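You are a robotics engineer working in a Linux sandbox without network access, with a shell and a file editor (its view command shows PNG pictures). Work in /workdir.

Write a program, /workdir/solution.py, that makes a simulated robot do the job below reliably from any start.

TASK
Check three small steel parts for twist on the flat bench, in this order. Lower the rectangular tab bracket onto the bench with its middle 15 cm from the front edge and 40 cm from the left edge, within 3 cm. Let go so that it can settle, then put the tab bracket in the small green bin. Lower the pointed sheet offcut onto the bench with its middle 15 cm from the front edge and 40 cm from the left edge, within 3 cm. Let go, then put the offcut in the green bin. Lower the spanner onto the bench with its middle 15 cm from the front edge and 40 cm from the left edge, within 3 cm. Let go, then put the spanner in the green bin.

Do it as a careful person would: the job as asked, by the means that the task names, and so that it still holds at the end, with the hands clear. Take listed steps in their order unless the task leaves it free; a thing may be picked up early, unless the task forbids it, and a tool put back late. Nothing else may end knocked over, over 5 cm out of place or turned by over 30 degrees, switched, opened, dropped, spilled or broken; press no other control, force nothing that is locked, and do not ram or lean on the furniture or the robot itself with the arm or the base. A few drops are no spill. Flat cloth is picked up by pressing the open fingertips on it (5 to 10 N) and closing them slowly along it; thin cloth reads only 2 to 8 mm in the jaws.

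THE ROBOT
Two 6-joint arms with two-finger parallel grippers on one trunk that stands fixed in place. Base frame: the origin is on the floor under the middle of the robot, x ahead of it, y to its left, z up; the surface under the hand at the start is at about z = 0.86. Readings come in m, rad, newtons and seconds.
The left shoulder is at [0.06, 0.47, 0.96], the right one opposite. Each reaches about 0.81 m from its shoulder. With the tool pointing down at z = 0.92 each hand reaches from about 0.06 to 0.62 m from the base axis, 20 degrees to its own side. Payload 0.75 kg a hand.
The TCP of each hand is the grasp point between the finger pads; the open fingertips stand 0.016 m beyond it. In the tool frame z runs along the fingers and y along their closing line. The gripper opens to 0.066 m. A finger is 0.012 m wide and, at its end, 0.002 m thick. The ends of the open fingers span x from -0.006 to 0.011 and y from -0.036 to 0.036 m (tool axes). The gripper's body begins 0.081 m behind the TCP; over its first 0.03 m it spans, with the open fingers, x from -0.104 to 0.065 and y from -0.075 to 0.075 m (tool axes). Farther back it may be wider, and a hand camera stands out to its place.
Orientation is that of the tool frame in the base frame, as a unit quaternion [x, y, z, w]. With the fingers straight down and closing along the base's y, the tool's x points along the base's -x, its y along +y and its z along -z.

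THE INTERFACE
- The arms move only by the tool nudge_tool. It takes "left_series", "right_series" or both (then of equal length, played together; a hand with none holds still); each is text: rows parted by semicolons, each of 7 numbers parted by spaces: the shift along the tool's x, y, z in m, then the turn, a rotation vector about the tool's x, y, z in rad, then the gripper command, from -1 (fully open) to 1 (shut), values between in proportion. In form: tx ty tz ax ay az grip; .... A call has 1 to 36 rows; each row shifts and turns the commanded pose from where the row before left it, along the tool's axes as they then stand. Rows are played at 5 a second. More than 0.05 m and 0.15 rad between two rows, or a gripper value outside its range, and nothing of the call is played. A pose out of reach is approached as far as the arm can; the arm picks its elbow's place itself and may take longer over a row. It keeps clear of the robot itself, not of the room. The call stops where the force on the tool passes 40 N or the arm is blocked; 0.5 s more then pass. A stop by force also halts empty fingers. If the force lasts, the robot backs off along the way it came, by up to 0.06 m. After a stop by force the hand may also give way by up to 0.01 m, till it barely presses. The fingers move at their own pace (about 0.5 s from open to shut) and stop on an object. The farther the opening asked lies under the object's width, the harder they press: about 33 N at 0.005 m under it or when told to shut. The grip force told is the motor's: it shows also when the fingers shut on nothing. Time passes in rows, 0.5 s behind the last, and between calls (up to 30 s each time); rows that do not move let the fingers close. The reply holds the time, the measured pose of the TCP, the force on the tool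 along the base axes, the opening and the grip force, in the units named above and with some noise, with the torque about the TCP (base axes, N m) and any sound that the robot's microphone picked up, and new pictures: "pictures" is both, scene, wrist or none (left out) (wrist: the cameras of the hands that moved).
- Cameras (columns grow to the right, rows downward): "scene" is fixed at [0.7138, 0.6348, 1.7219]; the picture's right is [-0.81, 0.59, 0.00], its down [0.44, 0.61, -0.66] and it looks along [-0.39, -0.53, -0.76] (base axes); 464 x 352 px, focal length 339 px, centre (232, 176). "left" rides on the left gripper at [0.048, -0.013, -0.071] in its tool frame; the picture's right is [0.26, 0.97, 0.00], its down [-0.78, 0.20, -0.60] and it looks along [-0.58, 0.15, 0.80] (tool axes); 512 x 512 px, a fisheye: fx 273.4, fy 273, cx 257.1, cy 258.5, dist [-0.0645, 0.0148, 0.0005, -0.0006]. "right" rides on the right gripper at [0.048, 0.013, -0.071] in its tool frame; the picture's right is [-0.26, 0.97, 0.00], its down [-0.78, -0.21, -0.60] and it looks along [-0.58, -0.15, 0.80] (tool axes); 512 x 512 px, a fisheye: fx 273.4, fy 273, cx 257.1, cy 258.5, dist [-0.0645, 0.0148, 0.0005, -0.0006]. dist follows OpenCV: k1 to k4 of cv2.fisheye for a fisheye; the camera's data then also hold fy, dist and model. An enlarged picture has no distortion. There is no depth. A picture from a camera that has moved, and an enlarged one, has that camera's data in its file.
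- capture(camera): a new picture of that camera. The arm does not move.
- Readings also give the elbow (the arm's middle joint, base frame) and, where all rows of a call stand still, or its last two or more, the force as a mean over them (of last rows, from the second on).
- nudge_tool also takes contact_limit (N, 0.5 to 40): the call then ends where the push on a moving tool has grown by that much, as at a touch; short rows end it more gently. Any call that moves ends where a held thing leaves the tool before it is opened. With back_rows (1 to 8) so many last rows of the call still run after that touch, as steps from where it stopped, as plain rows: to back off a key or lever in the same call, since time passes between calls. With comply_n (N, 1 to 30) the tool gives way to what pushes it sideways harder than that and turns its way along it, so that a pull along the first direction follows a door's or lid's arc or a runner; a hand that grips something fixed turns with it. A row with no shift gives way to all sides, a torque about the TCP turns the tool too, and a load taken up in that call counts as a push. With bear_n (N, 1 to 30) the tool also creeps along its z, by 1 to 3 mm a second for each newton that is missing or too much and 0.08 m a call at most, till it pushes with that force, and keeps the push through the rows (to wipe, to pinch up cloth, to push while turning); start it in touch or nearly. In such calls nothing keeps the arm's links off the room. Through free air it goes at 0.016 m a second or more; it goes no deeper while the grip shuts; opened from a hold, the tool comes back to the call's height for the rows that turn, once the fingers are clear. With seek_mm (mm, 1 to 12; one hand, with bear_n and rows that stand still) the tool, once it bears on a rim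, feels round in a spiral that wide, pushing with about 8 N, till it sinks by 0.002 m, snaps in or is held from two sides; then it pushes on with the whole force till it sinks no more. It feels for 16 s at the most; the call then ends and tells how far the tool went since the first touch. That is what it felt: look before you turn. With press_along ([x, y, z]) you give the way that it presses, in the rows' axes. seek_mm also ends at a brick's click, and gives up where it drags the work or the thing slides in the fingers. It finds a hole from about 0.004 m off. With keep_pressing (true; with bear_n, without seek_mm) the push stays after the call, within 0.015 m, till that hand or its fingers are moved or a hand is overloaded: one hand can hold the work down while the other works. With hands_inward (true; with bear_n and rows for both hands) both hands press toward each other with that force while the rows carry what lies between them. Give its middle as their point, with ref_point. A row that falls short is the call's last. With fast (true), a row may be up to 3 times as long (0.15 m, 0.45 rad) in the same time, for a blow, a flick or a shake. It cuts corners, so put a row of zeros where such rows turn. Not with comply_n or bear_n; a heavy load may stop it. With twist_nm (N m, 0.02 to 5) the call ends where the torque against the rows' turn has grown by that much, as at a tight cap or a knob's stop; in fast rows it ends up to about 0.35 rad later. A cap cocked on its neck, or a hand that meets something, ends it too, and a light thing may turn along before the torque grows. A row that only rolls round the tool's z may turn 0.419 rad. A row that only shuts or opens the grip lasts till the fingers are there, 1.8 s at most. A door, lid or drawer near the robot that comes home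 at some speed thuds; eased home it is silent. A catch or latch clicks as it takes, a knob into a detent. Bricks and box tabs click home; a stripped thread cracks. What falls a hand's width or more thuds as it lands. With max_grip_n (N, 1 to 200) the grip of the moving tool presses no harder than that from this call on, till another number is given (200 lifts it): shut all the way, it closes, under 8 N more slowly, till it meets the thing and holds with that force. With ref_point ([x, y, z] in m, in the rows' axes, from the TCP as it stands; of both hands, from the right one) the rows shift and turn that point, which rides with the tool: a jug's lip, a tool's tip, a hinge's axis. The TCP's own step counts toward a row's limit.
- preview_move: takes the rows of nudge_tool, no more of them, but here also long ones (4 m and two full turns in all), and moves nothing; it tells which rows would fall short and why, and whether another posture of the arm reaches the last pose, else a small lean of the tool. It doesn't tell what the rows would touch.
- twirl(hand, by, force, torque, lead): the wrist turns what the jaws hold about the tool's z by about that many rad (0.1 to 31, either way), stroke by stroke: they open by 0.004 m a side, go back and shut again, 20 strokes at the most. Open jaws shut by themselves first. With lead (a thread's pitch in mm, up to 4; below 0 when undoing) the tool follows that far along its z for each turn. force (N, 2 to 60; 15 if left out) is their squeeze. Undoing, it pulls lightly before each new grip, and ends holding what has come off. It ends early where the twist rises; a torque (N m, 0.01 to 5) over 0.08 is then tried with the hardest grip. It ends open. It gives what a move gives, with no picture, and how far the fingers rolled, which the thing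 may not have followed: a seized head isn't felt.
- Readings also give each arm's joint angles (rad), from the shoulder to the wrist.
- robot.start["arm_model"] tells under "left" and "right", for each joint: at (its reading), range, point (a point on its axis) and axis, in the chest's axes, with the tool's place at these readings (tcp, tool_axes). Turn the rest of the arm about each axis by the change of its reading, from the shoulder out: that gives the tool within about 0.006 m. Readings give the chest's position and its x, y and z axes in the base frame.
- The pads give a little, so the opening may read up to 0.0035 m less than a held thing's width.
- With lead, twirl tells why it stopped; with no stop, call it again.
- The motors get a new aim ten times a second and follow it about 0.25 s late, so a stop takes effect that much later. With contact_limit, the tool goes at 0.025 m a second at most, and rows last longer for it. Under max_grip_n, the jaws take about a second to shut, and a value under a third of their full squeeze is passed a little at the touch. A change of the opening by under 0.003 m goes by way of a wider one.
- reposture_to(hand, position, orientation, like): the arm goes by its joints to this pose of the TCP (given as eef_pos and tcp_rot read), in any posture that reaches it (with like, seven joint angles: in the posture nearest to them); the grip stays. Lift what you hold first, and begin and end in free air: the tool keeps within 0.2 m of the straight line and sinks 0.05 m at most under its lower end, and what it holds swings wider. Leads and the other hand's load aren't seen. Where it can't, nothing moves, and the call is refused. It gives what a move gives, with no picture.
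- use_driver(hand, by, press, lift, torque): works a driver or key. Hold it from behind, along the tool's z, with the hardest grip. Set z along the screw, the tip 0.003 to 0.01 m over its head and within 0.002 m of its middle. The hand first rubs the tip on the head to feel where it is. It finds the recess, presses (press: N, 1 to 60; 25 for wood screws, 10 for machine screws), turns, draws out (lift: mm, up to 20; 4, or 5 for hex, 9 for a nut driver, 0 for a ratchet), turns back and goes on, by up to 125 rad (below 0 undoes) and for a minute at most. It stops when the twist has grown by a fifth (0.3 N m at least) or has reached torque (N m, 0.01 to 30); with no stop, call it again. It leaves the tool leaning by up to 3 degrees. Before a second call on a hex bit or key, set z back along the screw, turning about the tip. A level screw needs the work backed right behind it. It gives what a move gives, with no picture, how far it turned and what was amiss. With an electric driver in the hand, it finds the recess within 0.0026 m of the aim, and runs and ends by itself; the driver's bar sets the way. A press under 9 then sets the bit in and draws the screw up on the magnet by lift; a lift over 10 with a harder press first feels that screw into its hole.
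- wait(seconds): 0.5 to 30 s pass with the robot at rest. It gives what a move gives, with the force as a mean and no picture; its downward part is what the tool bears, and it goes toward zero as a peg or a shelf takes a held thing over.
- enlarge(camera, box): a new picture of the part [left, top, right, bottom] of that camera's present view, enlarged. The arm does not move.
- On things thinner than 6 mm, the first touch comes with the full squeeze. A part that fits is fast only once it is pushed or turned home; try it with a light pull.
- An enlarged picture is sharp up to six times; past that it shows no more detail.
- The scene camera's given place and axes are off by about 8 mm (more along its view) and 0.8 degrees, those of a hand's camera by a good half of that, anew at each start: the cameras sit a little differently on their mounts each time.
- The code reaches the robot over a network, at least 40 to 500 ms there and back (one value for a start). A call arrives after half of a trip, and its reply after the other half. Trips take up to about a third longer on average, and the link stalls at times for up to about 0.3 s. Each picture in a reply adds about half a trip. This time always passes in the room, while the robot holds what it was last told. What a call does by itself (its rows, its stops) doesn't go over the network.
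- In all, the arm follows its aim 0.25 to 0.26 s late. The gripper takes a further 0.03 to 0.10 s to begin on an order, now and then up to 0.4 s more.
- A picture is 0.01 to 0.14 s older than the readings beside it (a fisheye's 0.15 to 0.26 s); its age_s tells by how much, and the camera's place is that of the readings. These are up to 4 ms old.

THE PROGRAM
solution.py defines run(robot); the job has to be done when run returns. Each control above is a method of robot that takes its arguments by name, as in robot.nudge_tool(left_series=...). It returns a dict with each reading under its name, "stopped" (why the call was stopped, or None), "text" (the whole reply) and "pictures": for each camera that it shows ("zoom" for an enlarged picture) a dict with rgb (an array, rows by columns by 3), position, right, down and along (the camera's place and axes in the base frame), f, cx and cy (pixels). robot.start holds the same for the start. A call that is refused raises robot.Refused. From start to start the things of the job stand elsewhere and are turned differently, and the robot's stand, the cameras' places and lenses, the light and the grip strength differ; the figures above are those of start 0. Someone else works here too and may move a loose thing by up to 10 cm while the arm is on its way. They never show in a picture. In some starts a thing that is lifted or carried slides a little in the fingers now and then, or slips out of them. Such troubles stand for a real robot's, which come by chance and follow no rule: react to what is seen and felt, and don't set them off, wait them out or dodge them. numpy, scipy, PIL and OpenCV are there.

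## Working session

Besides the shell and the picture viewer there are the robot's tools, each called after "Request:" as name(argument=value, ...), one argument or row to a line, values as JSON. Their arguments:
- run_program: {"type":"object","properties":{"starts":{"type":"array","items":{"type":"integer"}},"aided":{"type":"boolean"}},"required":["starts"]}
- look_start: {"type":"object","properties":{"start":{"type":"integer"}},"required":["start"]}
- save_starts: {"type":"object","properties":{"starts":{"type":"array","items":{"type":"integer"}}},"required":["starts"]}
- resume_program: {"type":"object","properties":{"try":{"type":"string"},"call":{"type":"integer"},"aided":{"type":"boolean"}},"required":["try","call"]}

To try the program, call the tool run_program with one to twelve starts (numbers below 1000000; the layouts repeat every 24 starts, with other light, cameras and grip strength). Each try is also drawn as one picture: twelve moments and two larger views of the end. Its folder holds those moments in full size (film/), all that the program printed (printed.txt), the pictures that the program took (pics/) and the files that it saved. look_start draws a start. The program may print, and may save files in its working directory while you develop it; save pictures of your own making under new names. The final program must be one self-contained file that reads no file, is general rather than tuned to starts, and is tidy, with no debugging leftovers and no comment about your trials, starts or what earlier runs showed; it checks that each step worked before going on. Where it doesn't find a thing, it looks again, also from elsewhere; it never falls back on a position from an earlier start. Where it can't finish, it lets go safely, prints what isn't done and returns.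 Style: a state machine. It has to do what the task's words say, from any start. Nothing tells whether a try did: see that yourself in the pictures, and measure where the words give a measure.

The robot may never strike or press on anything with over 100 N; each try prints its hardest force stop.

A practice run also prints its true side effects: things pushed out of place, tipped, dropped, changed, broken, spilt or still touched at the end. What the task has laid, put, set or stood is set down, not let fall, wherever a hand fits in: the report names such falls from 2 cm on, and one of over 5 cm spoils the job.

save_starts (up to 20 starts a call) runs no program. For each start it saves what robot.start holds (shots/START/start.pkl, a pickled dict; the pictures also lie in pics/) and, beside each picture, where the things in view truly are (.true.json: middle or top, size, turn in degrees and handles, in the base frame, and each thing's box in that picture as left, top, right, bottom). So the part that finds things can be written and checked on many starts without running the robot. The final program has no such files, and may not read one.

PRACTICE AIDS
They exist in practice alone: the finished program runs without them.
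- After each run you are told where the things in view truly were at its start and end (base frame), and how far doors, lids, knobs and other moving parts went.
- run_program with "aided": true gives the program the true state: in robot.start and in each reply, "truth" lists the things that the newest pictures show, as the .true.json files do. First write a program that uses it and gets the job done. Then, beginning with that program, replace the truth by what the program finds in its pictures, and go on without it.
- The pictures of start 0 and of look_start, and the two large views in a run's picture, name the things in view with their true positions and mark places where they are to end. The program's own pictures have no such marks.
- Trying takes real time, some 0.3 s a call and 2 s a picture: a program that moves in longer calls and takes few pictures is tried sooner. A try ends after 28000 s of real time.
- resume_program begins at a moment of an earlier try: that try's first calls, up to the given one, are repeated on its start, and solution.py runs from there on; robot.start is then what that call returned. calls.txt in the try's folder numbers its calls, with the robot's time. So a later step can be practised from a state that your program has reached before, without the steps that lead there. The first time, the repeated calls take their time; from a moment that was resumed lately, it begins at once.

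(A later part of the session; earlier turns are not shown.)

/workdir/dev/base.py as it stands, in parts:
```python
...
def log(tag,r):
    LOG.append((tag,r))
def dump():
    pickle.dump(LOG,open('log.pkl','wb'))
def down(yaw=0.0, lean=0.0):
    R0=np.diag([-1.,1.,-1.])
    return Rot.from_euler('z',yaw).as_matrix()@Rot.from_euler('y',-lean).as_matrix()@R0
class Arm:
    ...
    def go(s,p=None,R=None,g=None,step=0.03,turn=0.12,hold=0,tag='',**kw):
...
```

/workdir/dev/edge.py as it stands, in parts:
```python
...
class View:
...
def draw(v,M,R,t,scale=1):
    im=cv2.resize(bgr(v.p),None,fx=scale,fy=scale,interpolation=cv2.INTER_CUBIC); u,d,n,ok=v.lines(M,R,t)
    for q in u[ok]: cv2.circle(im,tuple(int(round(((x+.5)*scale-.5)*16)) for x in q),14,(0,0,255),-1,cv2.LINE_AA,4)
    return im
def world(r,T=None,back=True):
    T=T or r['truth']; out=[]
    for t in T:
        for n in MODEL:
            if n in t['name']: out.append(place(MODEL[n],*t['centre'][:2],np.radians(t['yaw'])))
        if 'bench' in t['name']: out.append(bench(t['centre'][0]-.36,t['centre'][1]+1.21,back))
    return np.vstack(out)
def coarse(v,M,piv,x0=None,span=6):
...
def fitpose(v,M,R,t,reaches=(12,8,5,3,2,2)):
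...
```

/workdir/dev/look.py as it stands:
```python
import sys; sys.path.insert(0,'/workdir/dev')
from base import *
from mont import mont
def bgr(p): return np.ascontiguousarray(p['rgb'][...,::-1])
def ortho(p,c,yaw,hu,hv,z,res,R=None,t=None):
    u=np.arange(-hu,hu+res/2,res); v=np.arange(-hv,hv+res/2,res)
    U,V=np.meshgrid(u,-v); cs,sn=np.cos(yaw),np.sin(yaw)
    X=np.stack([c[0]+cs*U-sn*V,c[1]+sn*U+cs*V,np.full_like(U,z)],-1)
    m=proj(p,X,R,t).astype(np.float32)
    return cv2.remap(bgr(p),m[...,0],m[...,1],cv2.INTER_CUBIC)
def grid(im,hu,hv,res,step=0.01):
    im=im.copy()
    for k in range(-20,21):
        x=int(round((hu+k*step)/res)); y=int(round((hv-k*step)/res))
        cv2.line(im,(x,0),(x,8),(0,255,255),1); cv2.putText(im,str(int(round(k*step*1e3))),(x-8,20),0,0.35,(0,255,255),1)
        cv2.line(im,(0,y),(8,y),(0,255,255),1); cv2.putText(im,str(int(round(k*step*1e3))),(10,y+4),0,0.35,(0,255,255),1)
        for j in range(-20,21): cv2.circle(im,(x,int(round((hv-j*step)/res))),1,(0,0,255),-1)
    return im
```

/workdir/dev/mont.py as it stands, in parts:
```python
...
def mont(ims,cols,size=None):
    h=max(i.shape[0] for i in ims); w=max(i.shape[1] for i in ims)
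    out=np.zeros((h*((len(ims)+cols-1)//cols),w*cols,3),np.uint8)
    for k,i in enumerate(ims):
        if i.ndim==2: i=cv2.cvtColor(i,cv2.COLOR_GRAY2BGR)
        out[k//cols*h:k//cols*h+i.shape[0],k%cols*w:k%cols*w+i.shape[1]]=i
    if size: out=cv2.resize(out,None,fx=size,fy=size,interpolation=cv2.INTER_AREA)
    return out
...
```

View /workdir/view/a.png

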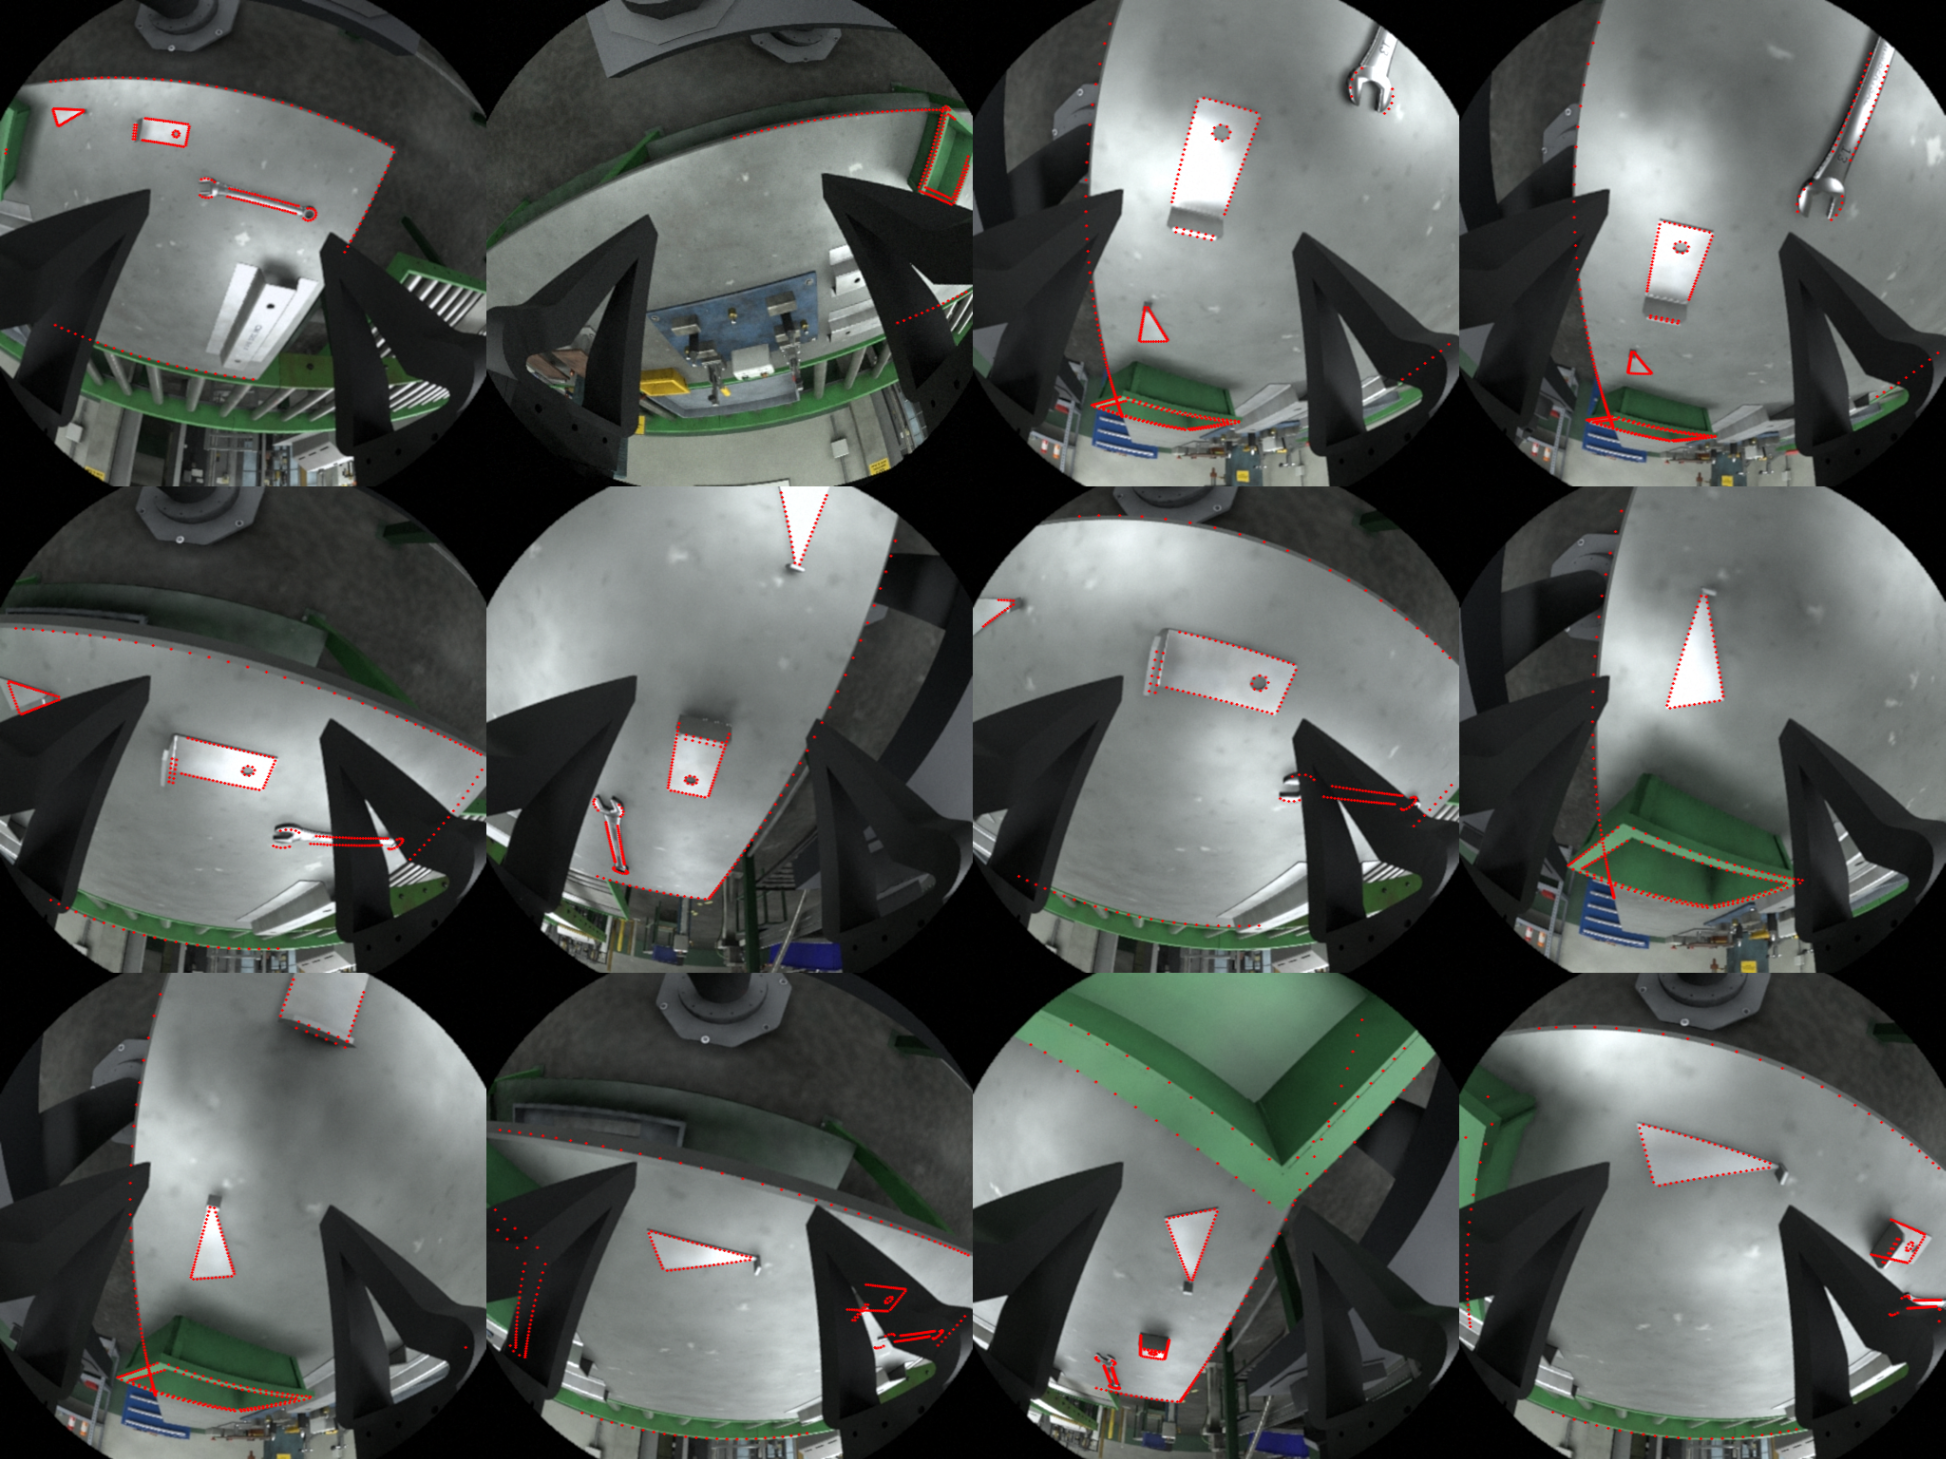

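```bash
cd /workdir; cat > dev/e3.py <<'EOF'
def run(robot):
    log('start',robot.start)
    a=Arm(robot,'left'); b=Arm(robot,'right')
    rng=np.random.default_rng(1)
    V=[(.33,.40,1.12,0,0),(.33,.15,1.10,0,0),(.40,.32,1.05,-90,0),(.38,.20,1.05,-90,0),(.38,.2,1.05,-45,0),(.36,.12,1.05,90,0),(.36,.3,1.05,90,0),(.36,.3,1.05,45,0),
       (.42,.3,1.05,135,0),(.30,.3,1.02,0,0),(.44,.21,1.0,-35,20),(.44,.21,.96,-90,0),(.44,.21,1.0,-90,0),(.44,.21,.96,-90,0),(.40,.0,1.02,-55,20),(.40,-.05,1.02,-55,30),(.40,.1,1.02,-55,-10),
       (.36,.35,.97,-90,0),(.36,.35,1.05,-90,0),(.5,.4,1.0,-90,0),(.33,.40,1.12,0,0)]
    for x,y,z,yaw,lean in V:
        a.go([x,y,z],down(np.radians(yaw),np.radians(lean)),tag='v',pictures='wrist',hold=2,step=.04,turn=.14)
    for x,y,z,yaw,lean in [(.33,-.2,1.12,0,0),(.36,-.12,1.05,60,0),(.36,-.05,1.03,0,0),(.33,.0,1.03,90,0),(.33,.03,1.03,60,15),(.38,-.08,1.0,120,0)]:
        b.go([x,y,z],down(np.radians(yaw),np.radians(lean)),tag='v',pictures='wrist',hold=2,step=.04,turn=.14)
    dump()
EOF
cat dev/base.py dev/e3.py > solution.py
```

```text
(no output)
```

Request:
run_program(
  starts=[4,7,10],
  aided=true,
)

```text
start 4: the program ran to its end; ended at 67 s after 27 calls; force stops 0; side effects: none; picture: runs/005_start4/film.png
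truly, at the start (base frame, m): steel tab bracket middle [0.343, 0.25, 0.871], turned -90.0 degrees; steel work bench middle [0.65, -0.6, 0.43], turned -90.0 degrees; small green bin middle [0.391, -0.095, 0.89], turned 71.0 degrees; steel offcut middle [0.355, 0.148, 0.866], turned -90.0 degrees; spanner middle [0.467, 0.387, 0.864], turned -90.0 degrees
truly, at the end (base frame, m): steel tab bracket middle [0.343, 0.25, 0.871], turned -90.0 degrees; steel work bench middle [0.65, -0.6, 0.43], turned -90.0 degrees; small green bin middle [0.391, -0.095, 0.89], turned 71.0 degrees; steel offcut middle [0.355, 0.148, 0.866], turned -90.0 degrees; spanner middle [0.467, 0.387, 0.864], turned -90.0 degrees; steel cross member middle [0.611, -0.165, 0.879], turned -88.0 degrees
truly, parts that move: part sensor plunger slides from 0 (shut) to 6 (open) mm: -0 at the start, -0 to -0 on the way, -0 at the end
] w 0.066 0.0 None
v t 16.2 cmd [0.36 0.12 1.05] err mm [-1.3  2.3  0.2] rot [ 0.2 -0.3  0.2] F [-12.8, 17.3, -11.0] w 0.066 0.1 None
v t 18.2 cmd [0.36 0.3  1.05] err mm [ 1.7 -0.8 -2.2] rot [0.4 0.6 0. ] F [9.8, -6.6, 3.4] w 0.066 0.1 None
v t 20.4 cmd [0.36 0.3  1.05] err mm [ 1.2 -1.5 -3.1] rot [0.1 0.6 0.2] F [12.5, -8.6, 6.8] w 0.066 0.2 None
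v t 23.9 cmd [0.42 0.3  1.05] err mm [-2.4  0.3 -0.3] rot [-0.2  0.2 -0.4] F [-15.0, 6.6, -8.8] w 0.066 0.1 None
v t 28.3 cmd [0.3  0.3  1.02] err mm [ 2.2 -0.3 -3.2] rot [0.3 0.5 0.3] F [12.9, -7.1, 4.8] w 0.066 0.0 None
v t 30.6 cmd [0.44 0.21 1.  ] err mm [-3.6  2.6  0.7] rot [0.4 0.6 0.3] F [-13.6, 7.4, -4.4] w 0.066 0.0 None
v t 33.2 cmd [0.44 0.21 0.96] err mm [-0.5  2.8  0.2] rot [-0.2  0.2  1. ] F [-15.9, 11.5, -4.5] w 0.066 0.2 None
v t 34.6 cmd [0.44 0.21 1.  ] err mm [ 0.9  1.4 -8.5] rot [0.2 0.9 0.8] F [-10.4, 8.1, -8.2] w 0.066 0.1 None
v t 36.1 cmd [0.44 0.21 0.96] err mm [2.6 0.3 2.7] rot [-0.5 -0.3  0.6] F [3.9, -2.3, 6.9] w 0.066 0.1 None
v t 38.3 cmd [0.4  0.   1.02] err mm [ 0.6 -0.5 -1.4] rot [ 0.2 -0.1 -0.1] F [-16.5, 22.7, -9.6] w 0.066 0.2 None
v t 39.7 cmd [ 0.4  -0.05  1.02] err mm [-0.4  1.9 -1.8] rot [0.9 0.  0.3] F [-13.4, 22.8, -6.3] w 0.066 0.1 None
v t 41.8 cmd [0.4  0.1  1.02] err mm [-0.9 -2.3 -0.1] rot [-0.1  0.  -0.1] F [-21.7, 22.4, -10.8] w 0.066 0.1 None
v t 44.2 cmd [0.36 0.35 0.97] err mm [ 1.3 -2.4 -3.2] rot [ 0.3  0.8 -0. ] F [13.3, -7.0, 1.8] w 0.066 0.1 None
v t 45.8 cmd [0.36 0.35 1.05] err mm [ 2.2 -1.1 -7.2] rot [0.5 1.3 0.2] F [-1.3, -1.1, -9.4] w 0.066 0.1 None
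v t 47.7 cmd [0.5 0.4 1. ] err mm [-2.3 -1.  -2.3] rot [-0.2  0.5  0.1] F [-17.8, 2.5, -5.2] w 0.066 0.1 None
v t 51.1 cmd [0.33 0.4  1.12] err mm [ 3.9  0.  -4.1] rot [-0.3  0.5 -0.1] F [12.9, -2.2, 5.8] w 0.066 0.0 None
v t 53.6 cmd [ 0.33 -0.2   1.12] err mm [ 0.1 -1.2  1.5] rot [-0.3 -0.1  0. ] F [-10.4, -11.6, -10.7] w 0.066 0.1 None
v t 56.2 cmd [ 0.36 -0.12  1.05] err mm [-0.4 -3.7 -0.4] rot [-1.   0.1 -0.4] F [-11.6, -14.5, -6.2] w 0.066 0.2 None
v t 58.8 cmd [ 0.36 -0.05  1.03] err mm [ 0.7 -1.9 -0.5] rot [-0.6 -0.2  0. ] F [-15.4, -21.5, -9.7] w 0.066 0.1 None
v t 62.3 cmd [0.33 0.   1.03] err mm [ 1.4 -1.4 -3.9] rot [-0.6 -0.3 -0.3] F [2.6, 3.6, 5.5] w 0.066 0.0 None
v t 64.3 cmd [0.33 0.03 1.03] err mm [  3.2   2.2 -23.9] rot [-2.9  0.8 -0. ] F [14.5, 27.3, 6.1] w 0.066 0.1 None
v t 66.9 cmd [ 0.38 -0.08  1.  ] err mm [  2.2   4.5 -20. ] rot [-2.   0.7  0.2] F [12.0, 15.9, 0.7] w 0.066 0.1 None

start 7: the program ran to its end; ended at 69 s after 27 calls; force stops 0; side effects: none; picture: runs/005_start7/film.png
truly, at the start (base frame, m): steel tab bracket middle [0.46, 0.327, 0.871], turned -90.0 degrees; steel work bench middle [0.65, -0.6, 0.43], turned -90.0 degrees; small green bin middle [0.396, -0.085, 0.89], turned 91.0 degrees; steel offcut middle [0.422, 0.068, 0.866], turned -90.0 degrees; spanner middle [0.442, 0.495, 0.864], turned -90.0 degrees; part sensor plunger middle [0.628, -0.55, 0.905], slid to -0.0 (shut 0.0, open 0.006)
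truly, at the end (base frame, m): steel tab bracket middle [0.46, 0.327, 0.871], turned -90.0 degrees; steel work bench middle [0.65, -0.6, 0.43], turned -90.0 degrees; small green bin middle [0.396, -0.085, 0.89], turned 91.0 degrees; steel offcut middle [0.422, 0.068, 0.866], turned -90.0 degrees; spanner middle [0.442, 0.495, 0.864], turned -90.0 degrees; steel cross member middle [0.61, -0.165, 0.879], turned -88.0 degrees
truly, parts that move: part sensor plunger slides from 0 (shut) to 6 (open) mm: -0 at the start, -0 to -0 on the way, -0 at the end
8, -8.0] w 0.066 0.1 None
v t 16.3 cmd [0.36 0.12 1.05] err mm [0.2 1.5 1. ] rot [-0.1 -0.1 -0.1] F [-13.3, 16.7, -9.4] w 0.066 0.0 None
v t 18.5 cmd [0.36 0.3  1.05] err mm [ 1.5 -0.6 -5.5] rot [0.5 1.1 0.2] F [14.3, -9.0, 4.5] w 0.066 0.0 None
v t 20.8 cmd [0.36 0.3  1.05] err mm [ 1.8 -0.7 -5.6] rot [0.5 0.9 0.5] F [12.2, -7.3, 5.7] w 0.066 0.0 None
v t 24.4 cmd [0.42 0.3  1.05] err mm [-2.  -0.5  1. ] rot [-0.2 -0.2 -0.2] F [-15.3, 5.8, -7.9] w 0.066 0.1 None
v t 28.9 cmd [0.3  0.3  1.02] err mm [ 1.5 -0.8 -5.2] rot [0.6 0.7 0.3] F [13.2, -7.7, 4.1] w 0.066 0.0 None
v t 31.3 cmd [0.44 0.21 1.  ] err mm [-2.2  2.2  0.1] rot [0.1 0.2 0. ] F [-7.1, 5.2, 0.4] w 0.066 0.2 None
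v t 34.0 cmd [0.44 0.21 0.96] err mm [-0.3  1.1  1.4] rot [-0.3 -0.2  0.3] F [-11.9, 8.5, -2.9] w 0.066 0.0 None
v t 35.6 cmd [0.44 0.21 1.  ] err mm [ 0.2  0.9 -7.9] rot [0.2 0.7 0.3] F [-9.0, 6.7, -8.0] w 0.066 0.1 None
v t 37.1 cmd [0.44 0.21 0.96] err mm [ 1.3 -0.1  4.8] rot [-0.5 -0.5  0.3] F [2.5, -1.3, 6.8] w 0.066 0.1 None
v t 39.5 cmd [0.4  0.   1.02] err mm [-0.3  0.4 -1.5] rot [ 0.4 -0.1 -0.2] F [-13.9, 19.9, -7.5] w 0.066 0.0 None
v t 41.0 cmd [ 0.4  -0.05  1.02] err mm [ 0.   2.6 -0.4] rot [ 0.6 -0.1  0.2] F [-8.8, 16.0, -1.7] w 0.066 0.0 None
v t 43.2 cmd [0.4  0.1  1.02] err mm [ 0.  -0.9  0.7] rot [-0.2 -0.1  0.3] F [-22.5, 23.3, -12.3] w 0.066 0.1 None
v t 45.7 cmd [0.36 0.35 0.97] err mm [ 1.5 -0.9 -5. ] rot [0.4 0.7 0.2] F [14.3, -7.1, 1.7] w 0.066 0.1 None
v t 47.4 cmd [0.36 0.35 1.05] err mm [ 0.1 -0.1 -9.8] rot [0.6 1.2 0.2] F [2.4, -0.9, -9.8] w 0.066 0.0 None
v t 49.4 cmd [0.5 0.4 1. ] err mm [-1.9 -0.1 -0.6] rot [-0.2 -0.2  0.2] F [-18.1, 3.1, -5.1] w 0.066 0.1 None
v t 52.9 cmd [0.33 0.4  1.12] err mm [ 3.8 -0.1 -4.5] rot [-0.1  0.6  0. ] F [12.9, -2.1, 6.0] w 0.066 0.1 None
v t 55.4 cmd [ 0.33 -0.2   1.12] err mm [-1.  -1.7 -0.3] rot [-0.8  0.2 -0.1] F [-8.6, -10.4, -6.7] w 0.066 0.0 None
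v t 58.2 cmd [ 0.36 -0.12  1.05] err mm [ 0.2 -2.7 -2. ] rot [-0.9  0.3 -0.5] F [-11.7, -15.6, -6.5] w 0.066 0.1 None
v t 60.9 cmd [ 0.36 -0.05  1.03] err mm [ 1.5 -1.5 -2.9] rot [-0.6 -0.2  0.2] F [-15.5, -22.6, -10.4] w 0.066 0.0 None
v t 64.4 cmd [0.33 0.   1.03] err mm [3.3 0.2 2.2] rot [ 0.3 -0.8 -0.4] F [-0.6, -0.6, 2.8] w 0.066 0.0 None
v t 66.5 cmd [0.33 0.03 1.03] err mm [ 2.1 -1.9 -7.8] rot [-1.3 -0.2  0.3] F [-12.0, -23.3, -10.1] w 0.066 0.2 None
v t 69.3 cmd [ 0.38 -0.08  1.  ] err mm [  1.9   3.2 -18.2] rot [-1.7  0.7 -0. ] F [12.3, 16.3, 0.9] w 0.066 0.0 None

start 10: the program ran to its end; ended at 78 s after 27 calls; force stops 0; side effects: none; picture: runs/005_start10/film.png
truly, at the start (base frame, m): steel tab bracket middle [0.295, 0.26, 0.871], turned -90.0 degrees; steel work bench middle [0.6, -0.6, 0.43], turned -90.0 degrees; small green bin middle [0.345, -0.114, 0.89], turned 117.0 degrees; steel offcut middle [0.374, 0.071, 0.866], turned -90.0 degrees; spanner middle [0.302, 0.5, 0.864], turned -90.0 degrees; steel cross member middle [0.656, 0.51, 0.879], turned -2.0 degrees
truly, at the end (base frame, m): steel tab bracket middle [0.295, 0.26, 0.871], turned -90.0 degrees; steel work bench middle [0.6, -0.6, 0.43], turned -90.0 degrees; small green bin middle [0.345, -0.114, 0.89], turned 117.0 degrees; steel offcut middle [0.374, 0.071, 0.866], turned -90.0 degrees; spanner middle [0.302, 0.5, 0.864], turned -90.0 degrees; steel cross member middle [0.556, -0.165, 0.879], turned -88.0 degrees; steel cross member middle [0.656, 0.51, 0.879], turned -2.0 degrees; steel cross member middle [0.776, -0.17, 0.879], turned -92.0 degrees
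truly, parts that move: part sensor plunger slides from 0 (shut) to 6 (open) mm: -0 at the start, -0 to -0 on the way, -0 at the end
0.066 0.1 None
v t 17.9 cmd [0.36 0.12 1.05] err mm [-0.2  1.7 -0.7] rot [ 0.2 -0.1 -0.3] F [-10.5, 13.9, -7.2] w 0.066 0.1 None
v t 20.3 cmd [0.36 0.3  1.05] err mm [ 1.3 -5.3 -7.5] rot [1.1 1.2 0. ] F [13.1, -9.0, 5.5] w 0.066 0.0 None
v t 23.0 cmd [0.36 0.3  1.05] err mm [ 2.  -1.6 -7. ] rot [0.9 1.1 0.4] F [9.4, -6.2, 2.6] w 0.066 0.0 None
v t 26.9 cmd [0.42 0.3  1.05] err mm [-1.5 -0.8  0.7] rot [ 0.1 -0.  -0.4] F [-12.6, 4.5, -6.1] w 0.066 0.0 None
v t 31.7 cmd [0.3  0.3  1.02] err mm [ 2.3  0.  -5.1] rot [0.7 0.9 0.2] F [12.5, -7.5, 4.2] w 0.066 0.0 None
v t 34.4 cmd [0.44 0.21 1.  ] err mm [-4.3  0.1 -2.2] rot [0.5 0.5 0.2] F [-11.2, 7.8, -2.2] w 0.066 0.0 None
v t 37.4 cmd [0.44 0.21 0.96] err mm [-0.4  1.6 -0.5] rot [-0.1  0.1  0.5] F [-15.1, 10.1, -4.9] w 0.066 0.0 None
v t 39.3 cmd [0.44 0.21 1.  ] err mm [ 0.   0.6 -8.4] rot [0.6 1.  0.3] F [-8.3, 6.7, -7.3] w 0.066 0.0 None
v t 41.1 cmd [0.44 0.21 0.96] err mm [ 1.2 -0.3  3.8] rot [-0.2 -0.2  0.4] F [2.7, -0.4, 6.4] w 0.066 0.1 None
v t 43.8 cmd [0.4  0.   1.02] err mm [ 0.3  3.8 -4.4] rot [ 0.5  0.1 -0.1] F [-13.2, 19.4, -6.3] w 0.066 0.1 None
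v t 45.6 cmd [ 0.4  -0.05  1.02] err mm [-0.2  3.8 -6.6] rot [ 1.   0.2 -0.1] F [-12.4, 20.8, -4.4] w 0.066 0.1 None
v t 48.0 cmd [0.4  0.1  1.02] err mm [-1.2 -1.  -2.3] rot [ 0.2 -0.  -0. ] F [-16.8, 18.9, -8.4] w 0.066 0.1 None
v t 51.0 cmd [0.36 0.35 0.97] err mm [ 1.5 -2.  -9.2] rot [0.6 1.  0.2] F [10.9, -6.8, 0.8] w 0.066 0.1 None
v t 53.0 cmd [0.36 0.35 1.05] err mm [  1.4   0.3 -11.4] rot [0.7 1.2 0.3] F [0.0, -1.7, -8.6] w 0.066 0.0 None
v t 55.3 cmd [0.5 0.4 1. ] err mm [-0.9  0.6 -1.1] rot [ 0.2  0.1 -0. ] F [-17.9, 1.3, -5.7] w 0.066 0.1 None
v t 59.1 cmd [0.33 0.4  1.12] err mm [ 5.7  0.2 -4.1] rot [ 0.   0.2 -0.2] F [12.8, -1.7, 5.4] w 0.066 0.1 None
v t 62.0 cmd [ 0.33 -0.2   1.12] err mm [-1.1 -1.6 -0.9] rot [-0.3  0.1  0.1] F [-10.5, -11.2, -10.4] w 0.066 0.1 None
v t 65.0 cmd [ 0.36 -0.12  1.05] err mm [-1.7 -3.5 -2. ] rot [-0.8  0.1 -0.4] F [-11.8, -15.3, -6.2] w 0.066 0.0 None
v t 68.0 cmd [ 0.36 -0.05  1.03] err mm [ 1.4 -2.  -2. ] rot [-0.7 -0.1  0.2] F [-15.7, -22.7, -8.6] w 0.066 0.0 None
v t 71.9 cmd [0.33 0.   1.03] err mm [ 2.2 -1.  -3.9] rot [-0.8 -0.2 -0.4] F [-2.6, -6.4, 0.0] w 0.066 0.2 None
v t 74.3 cmd [0.33 0.03 1.03] err mm [  3.    1.5 -26.5] rot [-2.6  1.   0. ] F [16.4, 28.7, 6.9] w 0.066 0.1 None
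v t 77.4 cmd [ 0.38 -0.08  1.  ] err mm [  1.9   2.7 -21.6] rot [-2.   1.3 -0.2] F [16.1, 21.4, 2.1] w 0.066 0.1 None
```

```bash
cd /workdir/dev; cat > m3.py <<'EOF'
from edge import *
import sys
IDX=[0,1,3,4,5,6]
def fk(model,q):
    R=np.eye(3); t=np.zeros(3); ax=[];pt=[]
    for k,i in enumerate(IDX):
        a=np.array(model['axis'][i]); a=a/np.linalg.norm(a); p=np.array(model['point'][i])+[0,0,.96]
        ax.append(R@a); pt.append(R@p+t)
        D=Rot.from_rotvec(a*(q[k]-model['at'][i])).as_matrix()
        t=R@(p-D@p)+t; R=R@D
    return R,t,np.array(ax),np.array(pt)
def fingermask(v):
    d=(v.dark<60).astype(np.uint8); return cv2.dilate(cv2.erode(d,np.ones((5,5))),np.ones((7,7)))
def cams(x,model,q,v,Rt,tcp):
    R0,t0,_,_=fk(model,q); R1,t1,_,_=fk(model,q+x[:6]); D=R1@R0.T; d=t1-D@t0
    R=Rt@Rot.from_rotvec(x[6:9]).as_matrix()@Rt.T@v.R; t=v.t+Rt@x[9:12]
    return D@R,D@t+d
run=sys.argv[1]; cam=sys.argv[2]
L=pickle.load(open(run+'/log.pkl','rb')); model=L[0][1]['arm_model'][cam]
D=[]
for i,(tag,r) in enumerate(L):
    if cam in r['pictures'] and tag!='grip':
        v=View(r['pictures'][cam]); D.append((v,world(r,back=False),np.array(r[cam+'_joint angles'])[IDX],Rot.from_quat(r[cam+'_tcp_rot']).as_matrix(),np.array(r[cam+'_eef_pos']),r))
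if cam=='right': D=D[1:]
P=[]
for v,M,q,Rt,tcp,r in D[:4]:
    R,t=coarse(v,M,tcp); P.append(fitpose(v,M,R,t))
def res0(x):
    o=[]
    for (v,M,q,Rt,tcp,r),p in zip(D,P):
        R,t=cams(x,model,q,v,Rt,tcp); o+=list(Rot.from_matrix(R@p[0].T).as_rotvec()/.005)+list((t-p[1])/.002)
    return np.r_[o,x[:6]/.04,x[6:9]/.006,x[9:]/.003]
x=least_squares(res0,np.zeros(12),loss='cauchy').x
for it in range(2):
    P=[fitpose(v,M,*cams(x,model,q,v,Rt,tcp),reaches=(8,5,3,2,2)) for v,M,q,Rt,tcp,r in D]
    x=least_squares(res0,x,loss='cauchy').x
print('dq',np.degrees(x[:6]).round(2),'mount',np.degrees(x[6:9]).round(2),(x[9:]*1e3).round(1))
ims=[]
for (v,M,q,Rt,tcp,r),p in zip(D,P):
    R,t=cams(x,model,q,v,Rt,tcp); E=p[0]@v.R.T; Dd=p[0]@R.T
    tip=tcp; a=R@v.R.T@(tcp-v.t)+t; b=p[0]@v.R.T@(tcp-v.t)+p[1]
    print(np.round(tcp,2),'tot',np.degrees(Rot.from_matrix(E).as_rotvec()).round(1),'res',np.degrees(Rot.from_matrix(Dd).as_rotvec()).round(2),((b-a)*1e3).round(1),'inl %.2f'%p[2],np.degrees(p[4][:3]).round(2),np.round(r[cam+'_contact_force']))
    ims.append(draw(v,M,p[0],p[1]))
cv2.imwrite('../view/a.png',mont(ims[:12],4,.95))
EOF
for s in 4 7 10; do python3 m3.py ../runs/005_start$s left; done; python3 m3.py ../runs/005_start4 right
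```

```text
dq [ 0.32 -0.3  -0.32 -2.66 -0.86  3.61] mount [ 0.48 -0.19 -0.03] [1.1 0.2 2.4]
[0.31 0.28 1.11] tot [ 0.8 -4.1  3.8] res [ 0.19 -1.1   0.07] [-3.6 -2.2 -1.9] inl 0.73 [0.14 0.44 0.13] [-0. -1. -1.]
[0.33 0.4  1.12] tot [ 1.8 -3.7  3.8] res [ 0.22 -1.32  0.02] [-3.2 -0.3  0.3] inl 0.72 [0.24 0.47 0.09] [12. -4.  8.]
[0.33 0.15 1.1 ] tot [-0.  -3.5  3.8] res [-0.02 -0.35  0.  ] [-2.3 -2.  -2.8] inl 0.83 [0.12 0.32 0.1 ] [-12.  15. -12.]
[0.4  0.32 1.04] tot [ 1.8 -1.9  3.3] res [0.16 0.12 0.06] [  1.1 -10.5   0.6] inl 0.75 [0.08 0.22 0.04] [14. -7.  6.]
[0.38 0.2  1.05] tot [-0.4 -3.3  3.6] res [-1.19 -0.98  0.18] [-4.   2.1  4.5] inl 0.63 [0.17 0.28 0.06] [-12.  12. -10.]
[0.38 0.2  1.05] tot [ 0.6 -2.   3. ] res [ 0.12  0.73 -0.37] [ 4.  -7.9 -1.1] inl 0.69 [0.11 0.4  0.09] [-7.  7. -6.]
[0.36 0.12 1.05] tot [-0.2 -3.3  3.5] res [-0.93  0.11 -0.1 ] [-0.4 -0.8  2.1] inl 0.68 [0.18 0.55 0.14] [-13.  17. -11.]
[0.36 0.3  1.05] tot [ 1.9 -0.8  6.1] res [0.03 2.31 2.98] [ 7.4  1.5 -4.1] inl 0.57 [0.2  0.48 0.19] [10. -7.  3.]
[0.36 0.3  1.05] tot [ 0.8 -4.2  4. ] res [-0.58 -1.13  0.78] [-8.1  4.4  1. ] inl 0.59 [0.29 0.75 0.13] [12. -9.  7.]
[0.42 0.3  1.05] tot [ 2.9 -9.   3. ] res [ 0.96 -6.27 -0.42] [-26.   -9.3  -0.9] inl 0.66 [0.22 0.65 0.14] [-15.   7.  -9.]
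[0.3  0.3  1.02] tot [ 0.8 -2.9  3. ] res [0.03 0.09 0.08] [ 0.9 -0.9 -1.7] inl 0.76 [0.12 0.26 0.11] [13. -7.  5.]
[0.44 0.21 1.  ] tot [-0.4 -1.8  2.1] res [-0.19  0.14 -0.34] [ 1.4 -5.3 -0.1] inl 0.93 [0.5  1.2  0.59] [-14.   7.  -4.]
[0.44 0.21 0.96] tot [ 0.6 -2.4  2.9] res [-0.47 -0.18  0.11] [-0.2 -0.2  1.1] inl 0.58 [0.13 0.21 0.08] [-16.  12.  -4.]
[0.44 0.21 0.99] tot [ 1.3 -2.2  2.8] res [ 0.17  0.15 -0.33] [ 0.5 -9.4  0. ] inl 0.74 [0.1  0.2  0.06] [-10.   8.  -8.]
[0.44 0.21 0.96] tot [-0.  -3.2  3.6] res [-1.04 -0.97  0.72] [-1.7  4.8  1.8] inl 0.58 [0.13 0.29 0.1 ] [ 4. -2.  7.]
[ 0.4  -0.    1.02] tot [-0.8  1.2  3.2] res [0.03 2.91 0.03] [6.3 3.9 3.5] inl 0.78 [0.4  0.2  0.14] [-16.  23. -10.]
[ 0.4  -0.05  1.02] tot [-2.3 -0.6  1.9] res [-0.96  0.77 -0.85] [ 3.5  5.6 -0.6] inl 0.62 [0.4  0.36 0.15] [-13.  23.  -6.]
[0.4  0.1  1.02] tot [ 0.3 -1.   3.7] res [-0.26  2.19 -0.27] [ 7.9  4.6 -1.3] inl 0.58 [0.15 0.41 0.06] [-22.  22. -11.]
[0.36 0.35 0.97] tot [ 1.5 -2.1  2.5] res [-0.02 -0.17 -0.  ] [-0.8 -8.9 -0.3] inl 0.66 [0.06 0.22 0.06] [13. -7.  2.]
[0.36 0.35 1.04] tot [ 2.  -1.9  3.1] res [ 0.3   0.12 -0.07] [  1.1 -10.6   2.1] inl 0.74 [0.08 0.23 0.05] [-1. -1. -9.]
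[0.5 0.4 1. ] tot [ 2.  -1.3  3.1] res [-0.16  0.18  0.1 ] [ 1.8  0.  -1.8] inl 0.63 [0.11 0.29 0.05] [-18.   2.  -5.]
[0.33 0.4  1.12] tot [ 2.  -3.8  3.8] res [ 0.39 -1.47  0.07] [-3.8 -1.3  0.4] inl 0.70 [0.28 0.47 0.11] [13. -2.  6.]
dq [-0.85 -0.05  0.17  1.62  0.28 -3.31] mount [ 0.09 -0.45  0.04] [ 2.7 -1.9 -3.6]
[0.36 0.33 1.11] tot [-1.1  0.3 -2.7] res [ 0.29 -0.26  0.06] [ 0.2 -0.5  0.8] inl 0.86 [0.18 0.49 0.09] [ 0. -0.  0.]
[0.33 0.4  1.12] tot [-1.3 -0.3 -2.7] res [ 0.3  -0.63  0.07] [-1.6  0.1  0.5] inl 0.84 [0.14 0.53 0.08] [14. -5.  6.]
[0.33 0.15 1.1 ] tot [-0.8  0.5 -2.9] res [ 0.01 -0.49 -0.08] [-1.3  0.8 -0.5] inl 0.75 [0.09 0.3  0.08] [-12.  14. -13.]
[0.4  0.32 1.04] tot [-1.7  1.7 -2.4] res [0.2  0.55 0.  ] [ 2.5 -1.   0.1] inl 0.88 [0.1  0.27 0.04] [17. -9.  6.]
[0.38 0.2  1.05] tot [-1.4  1.6 -2.5] res [0.03 0.22 0.03] [ 0.6 -0.   0.1] inl 0.90 [0.11 0.3  0.04] [-14.  11.  -9.]
[0.38 0.2  1.05] tot [-1.3  2.1 -2.6] res [ 0.11  1.   -0.06] [ 3.9 -0.1  0.8] inl 0.83 [0.16 0.55 0.08] [-13.  11.  -8.]
[0.36 0.12 1.05] tot [-0.4  2.6 -2.7] res [-0.02  1.28  0.01] [4.2 1.3 1.7] inl 0.76 [0.14 0.37 0.05] [-13.  17.  -9.]
[0.36 0.3  1.04] tot [-1.   1.1 -2.4] res [-0.13  0.1   0.06] [1.1 0.9 1.5] inl 0.83 [0.14 0.49 0.09] [14. -9.  4.]
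[0.36 0.3  1.04] tot [-1.1  0.8 -2.6] res [-0.01  0.04 -0.22] [0.8 1.2 1. ] inl 0.75 [0.21 0.66 0.12] [12. -7.  6.]
[0.42 0.3  1.05] tot [-1.3  2.4 -2.2] res [-0.3   1.19  0.3 ] [ 4.8  2.  -0.7] inl 0.92 [0.18 0.33 0.1 ] [-15.   6.  -8.]
[0.3  0.3  1.01] tot [-1.5  0.3 -2.3] res [-0.29 -0.47 -0.03] [-3.1  1.3  1.2] inl 0.80 [0.14 0.37 0.08] [13. -8.  4.]
[0.44 0.21 1.  ] tot [-0.6  0.3 -2.1] res [-0.07  0.04 -0.09] [-0.9  0.2 -1.1] inl 0.91 [0.21 0.38 0.1 ] [-7.  5.  0.]
[0.44 0.21 0.96] tot [-1.9  1.  -2.2] res [-0.31 -0.3  -0.01] [-0.5  0.4 -1.8] inl 0.82 [0.13 0.28 0.05] [-12.   8.  -3.]
[0.44 0.21 0.99] tot [-1.9  0.8 -2.3] res [-0.23 -0.48  0.05] [-0.7  0.4 -1.6] inl 0.86 [0.13 0.31 0.05] [-9.  7. -8.]
[0.44 0.21 0.96] tot [-1.9  0.9 -2.2] res [-0.35 -0.36 -0.03] [-0.6  0.5 -1.8] inl 0.81 [0.14 0.31 0.05] [ 2. -1.  7.]
[0.4  0.   1.02] tot [-0.8  0.5 -2.7] res [-0.34  0.06 -0.22] [-1.  -0.2 -0.4] inl 0.88 [0.15 0.27 0.08] [-14.  20.  -8.]
[ 0.4  -0.05  1.02] tot [-0.2  0.1 -2.4] res [-0.19  0.11 -0.18] [-1.7 -1.   0.1] inl 0.83 [0.24 0.36 0.1 ] [-9. 16. -2.]
[0.4  0.1  1.02] tot [-1.5  2.3 -2.9] res [ 0.1   0.6  -0.04] [ 1.1  0.1 -0.1] inl 0.77 [0.16 0.36 0.08] [-22.  23. -12.]
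[0.36 0.35 0.96] tot [-1.5  1.5 -1.9] res [0.26 0.46 0.05] [ 1.  -0.2  1.9] inl 0.77 [0.06 0.28 0.04] [14. -7.  2.]
[0.36 0.35 1.04] tot [-1.6  1.6 -2.3] res [0.32 0.53 0.05] [ 2.2 -0.1  2.1] inl 0.84 [0.1  0.33 0.04] [  2.  -1. -10.]
[0.5 0.4 1. ] tot [-1.9  1.4 -2.4] res [ 0.12  0.67 -0.06] [ 3.1 -0.8 -2.3] inl 0.71 [0.14 0.31 0.07] [-18.   3.  -5.]
[0.33 0.4  1.12] tot [-1.3 -0.6 -2.7] res [ 0.31 -0.87  0.06] [-2.6  0.1  0.3] inl 0.85 [0.14 0.53 0.08] [13. -2.  6.]
dq [-0.89  0.32  0.52  1.61 -1.09  0.14] mount [-0.14  0.25  0.02] [-1.1 -2.6 -1.9]
[0.33 0.36 1.11] tot [-1.4  1.   0.8] res [0.08 0.36 0.03] [0.3 1.8 0.8] inl 0.80 [0.15 0.63 0.05] [-1.  0. -0.]
[0.33 0.4  1.12] tot [-1.6  1.2  0.8] res [-0.13  0.76  0.03] [2.1 3.6 0.6] inl 0.80 [0.19 0.83 0.06] [ 8. -4.  1.]
[0.33 0.15 1.1 ] tot [-1.2  1.1  0.7] res [-0.13 -0.18  0.01] [-3.   2.6 -0.2] inl 0.83 [0.08 0.23 0.05] [-11.  14. -11.]
[0.4  0.32 1.04] tot [-1.3  0.1  1.2] res [ 0.01 -0.2   0.08] [-0.5 -0.4 -0.8] inl 0.82 [0.18 0.22 0.1 ] [15. -7.  6.]
[0.38 0.2  1.05] tot [-1.1  0.7  0.9] res [ 0.07  0.   -0.06] [-1.1 -0.5 -0.2] inl 0.88 [0.13 0.19 0.06] [-12.  11.  -8.]
[0.38 0.2  1.05] tot [-1.3  1.7  0.8] res [-0.19  0.76 -0.23] [ 1.2  1.2 -1.9] inl 0.79 [0.23 0.56 0.11] [0. 0. 3.]
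[0.36 0.12 1.05] tot [-1.3  3.3  0.8] res [ 0.15  2.17 -0.13] [ 2.2  0.3 -2.8] inl 0.74 [0.18 0.64 0.08] [-10.  14.  -7.]
[0.36 0.29 1.04] tot [-1.2  2.4  0.9] res [ 0.53  1.73 -0.25] [ 1.9 -0.4 -2.9] inl 0.88 [0.37 0.59 0.16] [13. -9.  6.]
[0.36 0.3  1.04] tot [-3.   0.8  1.5] res [-1.34 -0.05  0.37] [-0.2  5.   8.1] inl 0.69 [0.5  0.7  0.21] [ 9. -6.  3.]
[0.42 0.3  1.05] tot [-2.   1.2  1.2] res [-0.13  0.85  0.13] [-0.4  0.  -2.2] inl 0.93 [0.14 0.26 0.1 ] [-13.   4.  -6.]
[0.3  0.3  1.01] tot [-1.4  0.7  1.2] res [-0.05 -0.29 -0.06] [-1.4  2.5 -0.6] inl 0.84 [0.1  0.53 0.05] [12. -8.  4.]
[0.44 0.21 1.  ] tot [-0.9 -0.   1. ] res [ 0.32 -0.84 -0.37] [-0.4 -1.9  2.5] inl 0.91 [1.03 1.22 0.72] [-11.   8.  -2.]
[0.44 0.21 0.96] tot [-1.2  0.2  1.6] res [ 0.03 -0.38  0.24] [-1.1 -0.4  0.7] inl 0.77 [0.16 0.27 0.17] [-15.  10.  -5.]
[0.44 0.21 0.99] tot [-1.2  0.5  1.3] res [ 0.   -0.09  0.1 ] [-1.2 -0.5 -0.3] inl 0.79 [0.13 0.24 0.12] [-8.  7. -7.]
[0.44 0.21 0.96] tot [-1.2  0.5  1.5] res [-0.01 -0.03  0.14] [-0.4 -0.6  0.1] inl 0.75 [0.16 0.25 0.17] [ 3. -0.  6.]
[0.4  0.   1.02] tot [-1.3  1.3  0.7] res [-0.43  0.08 -0.25] [-1.2 -0.8  0.1] inl 0.76 [0.2  0.24 0.11] [-13.  19.  -6.]
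[ 0.4  -0.05  1.01] tot [-1.7  2.   1.1] res [-0.81  0.67  0.11] [-0.4 -0.3 -0. ] inl 0.77 [0.28 0.35 0.12] [-12.  21.  -4.]
[0.4  0.1  1.02] tot [-0.7  1.9  0.4] res [ 0.19  0.85 -0.21] [-0.5  0.8 -1. ] inl 0.78 [0.32 0.29 0.13] [-17.  19.  -8.]
[0.36 0.35 0.96] tot [-0.9  0.1  1.6] res [ 0.33 -0.07 -0.  ] [0.3 1.8 1.7] inl 0.73 [0.11 0.2  0.07] [11. -7.  1.]
[0.36 0.35 1.04] tot [-0.8  0.2  1.1] res [ 0.55 -0.02 -0.05] [0.6 0.1 3.3] inl 0.79 [0.17 0.21 0.08] [ 0. -2. -9.]
[0.5 0.4 1. ] tot [-1.5 -1.3  2.4] res [-0.11 -1.18  1.25] [-8.7  1.3  0.7] inl 0.67 [0.25 0.41 0.28] [-18.   1.  -6.]
[0.34 0.4  1.12] tot [-1.7  1.7  0.8] res [-0.24  1.33  0.  ] [5.  4.6 0.8] inl 0.79 [0.27 0.96 0.06] [13. -2.  5.]
dq [-0.43  0.22  0.87  0.5  -0.96 -1.73] mount [ 0.16 -0.36 -0.03] [1.1 0.7 2. ]
[ 0.33 -0.2   1.12] tot [-0.1  0.2  1.2] res [-0.18  0.14 -0.21] [-0.6 -0.9  1.4] inl 0.86 [0.17 0.37 0.07] [-10. -12. -11.]
[ 0.36 -0.12  1.05] tot [ 0.7 -0.   1.5] res [ 0.2  -0.2   0.13] [-0.6  0.6 -0.7] inl 0.75 [0.09 0.46 0.08] [-12. -14.  -6.]
[ 0.36 -0.05  1.03] tot [-0.1  0.3  1.3] res [-0.09  0.12 -0.17] [ 0.1 -1.  -0.7] inl 0.76 [0.15 0.25 0.07] [-15. -22. -10.]
[ 0.33 -0.    1.03] tot [0.6 0.5 1.5] res [ 0.14  0.18 -0.04] [-2.2  0.4  0.1] inl 0.72 [0.08 0.23 0.07] [3. 4. 6.]
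[0.33 0.03 1.01] tot [ 0.5 -0.2  1.4] res [ 0.36 -0.07  0.11] [ 0.4  1.4 -0.1] inl 0.77 [0.09 0.2  0.08] [14. 27.  6.]
[ 0.38 -0.08  0.98] tot [-0.1  0.5  1.8] res [-0.71 -0.05  0.46] [ 1.  -4.8  8.5] inl 0.67 [0.07 0.31 0.06] [12. 16.  1.]
```

```bash
cd /workdir/dev; cat > m4.py <<'EOF'
from edge import *
ims=[]
for run,idx in (('005_start4',(1,4,12)),('005_start7',(1,4,12)),('005_start10',(1,4,12))):
  L=pickle.load(open('../runs/'+run+'/log.pkl','rb'))
  for i in idx:
    p=L[i][1]['pictures']['left']
    o=ortho(p,(.5,.3),np.pi/2,.32,.24,.86,.001).astype(np.float32).mean(2)
    g=np.log(o+10); d=cv2.GaussianBlur(g,(0,0),1.5)-cv2.GaussianBlur(g,(0,0),5)
    ims.append(np.clip(128+d*3000,0,255).astype(np.uint8))
cv2.imwrite('../view/a.png',mont(ims,3,.9))
EOF
python3 m4.py
```

```text
(no output)
```

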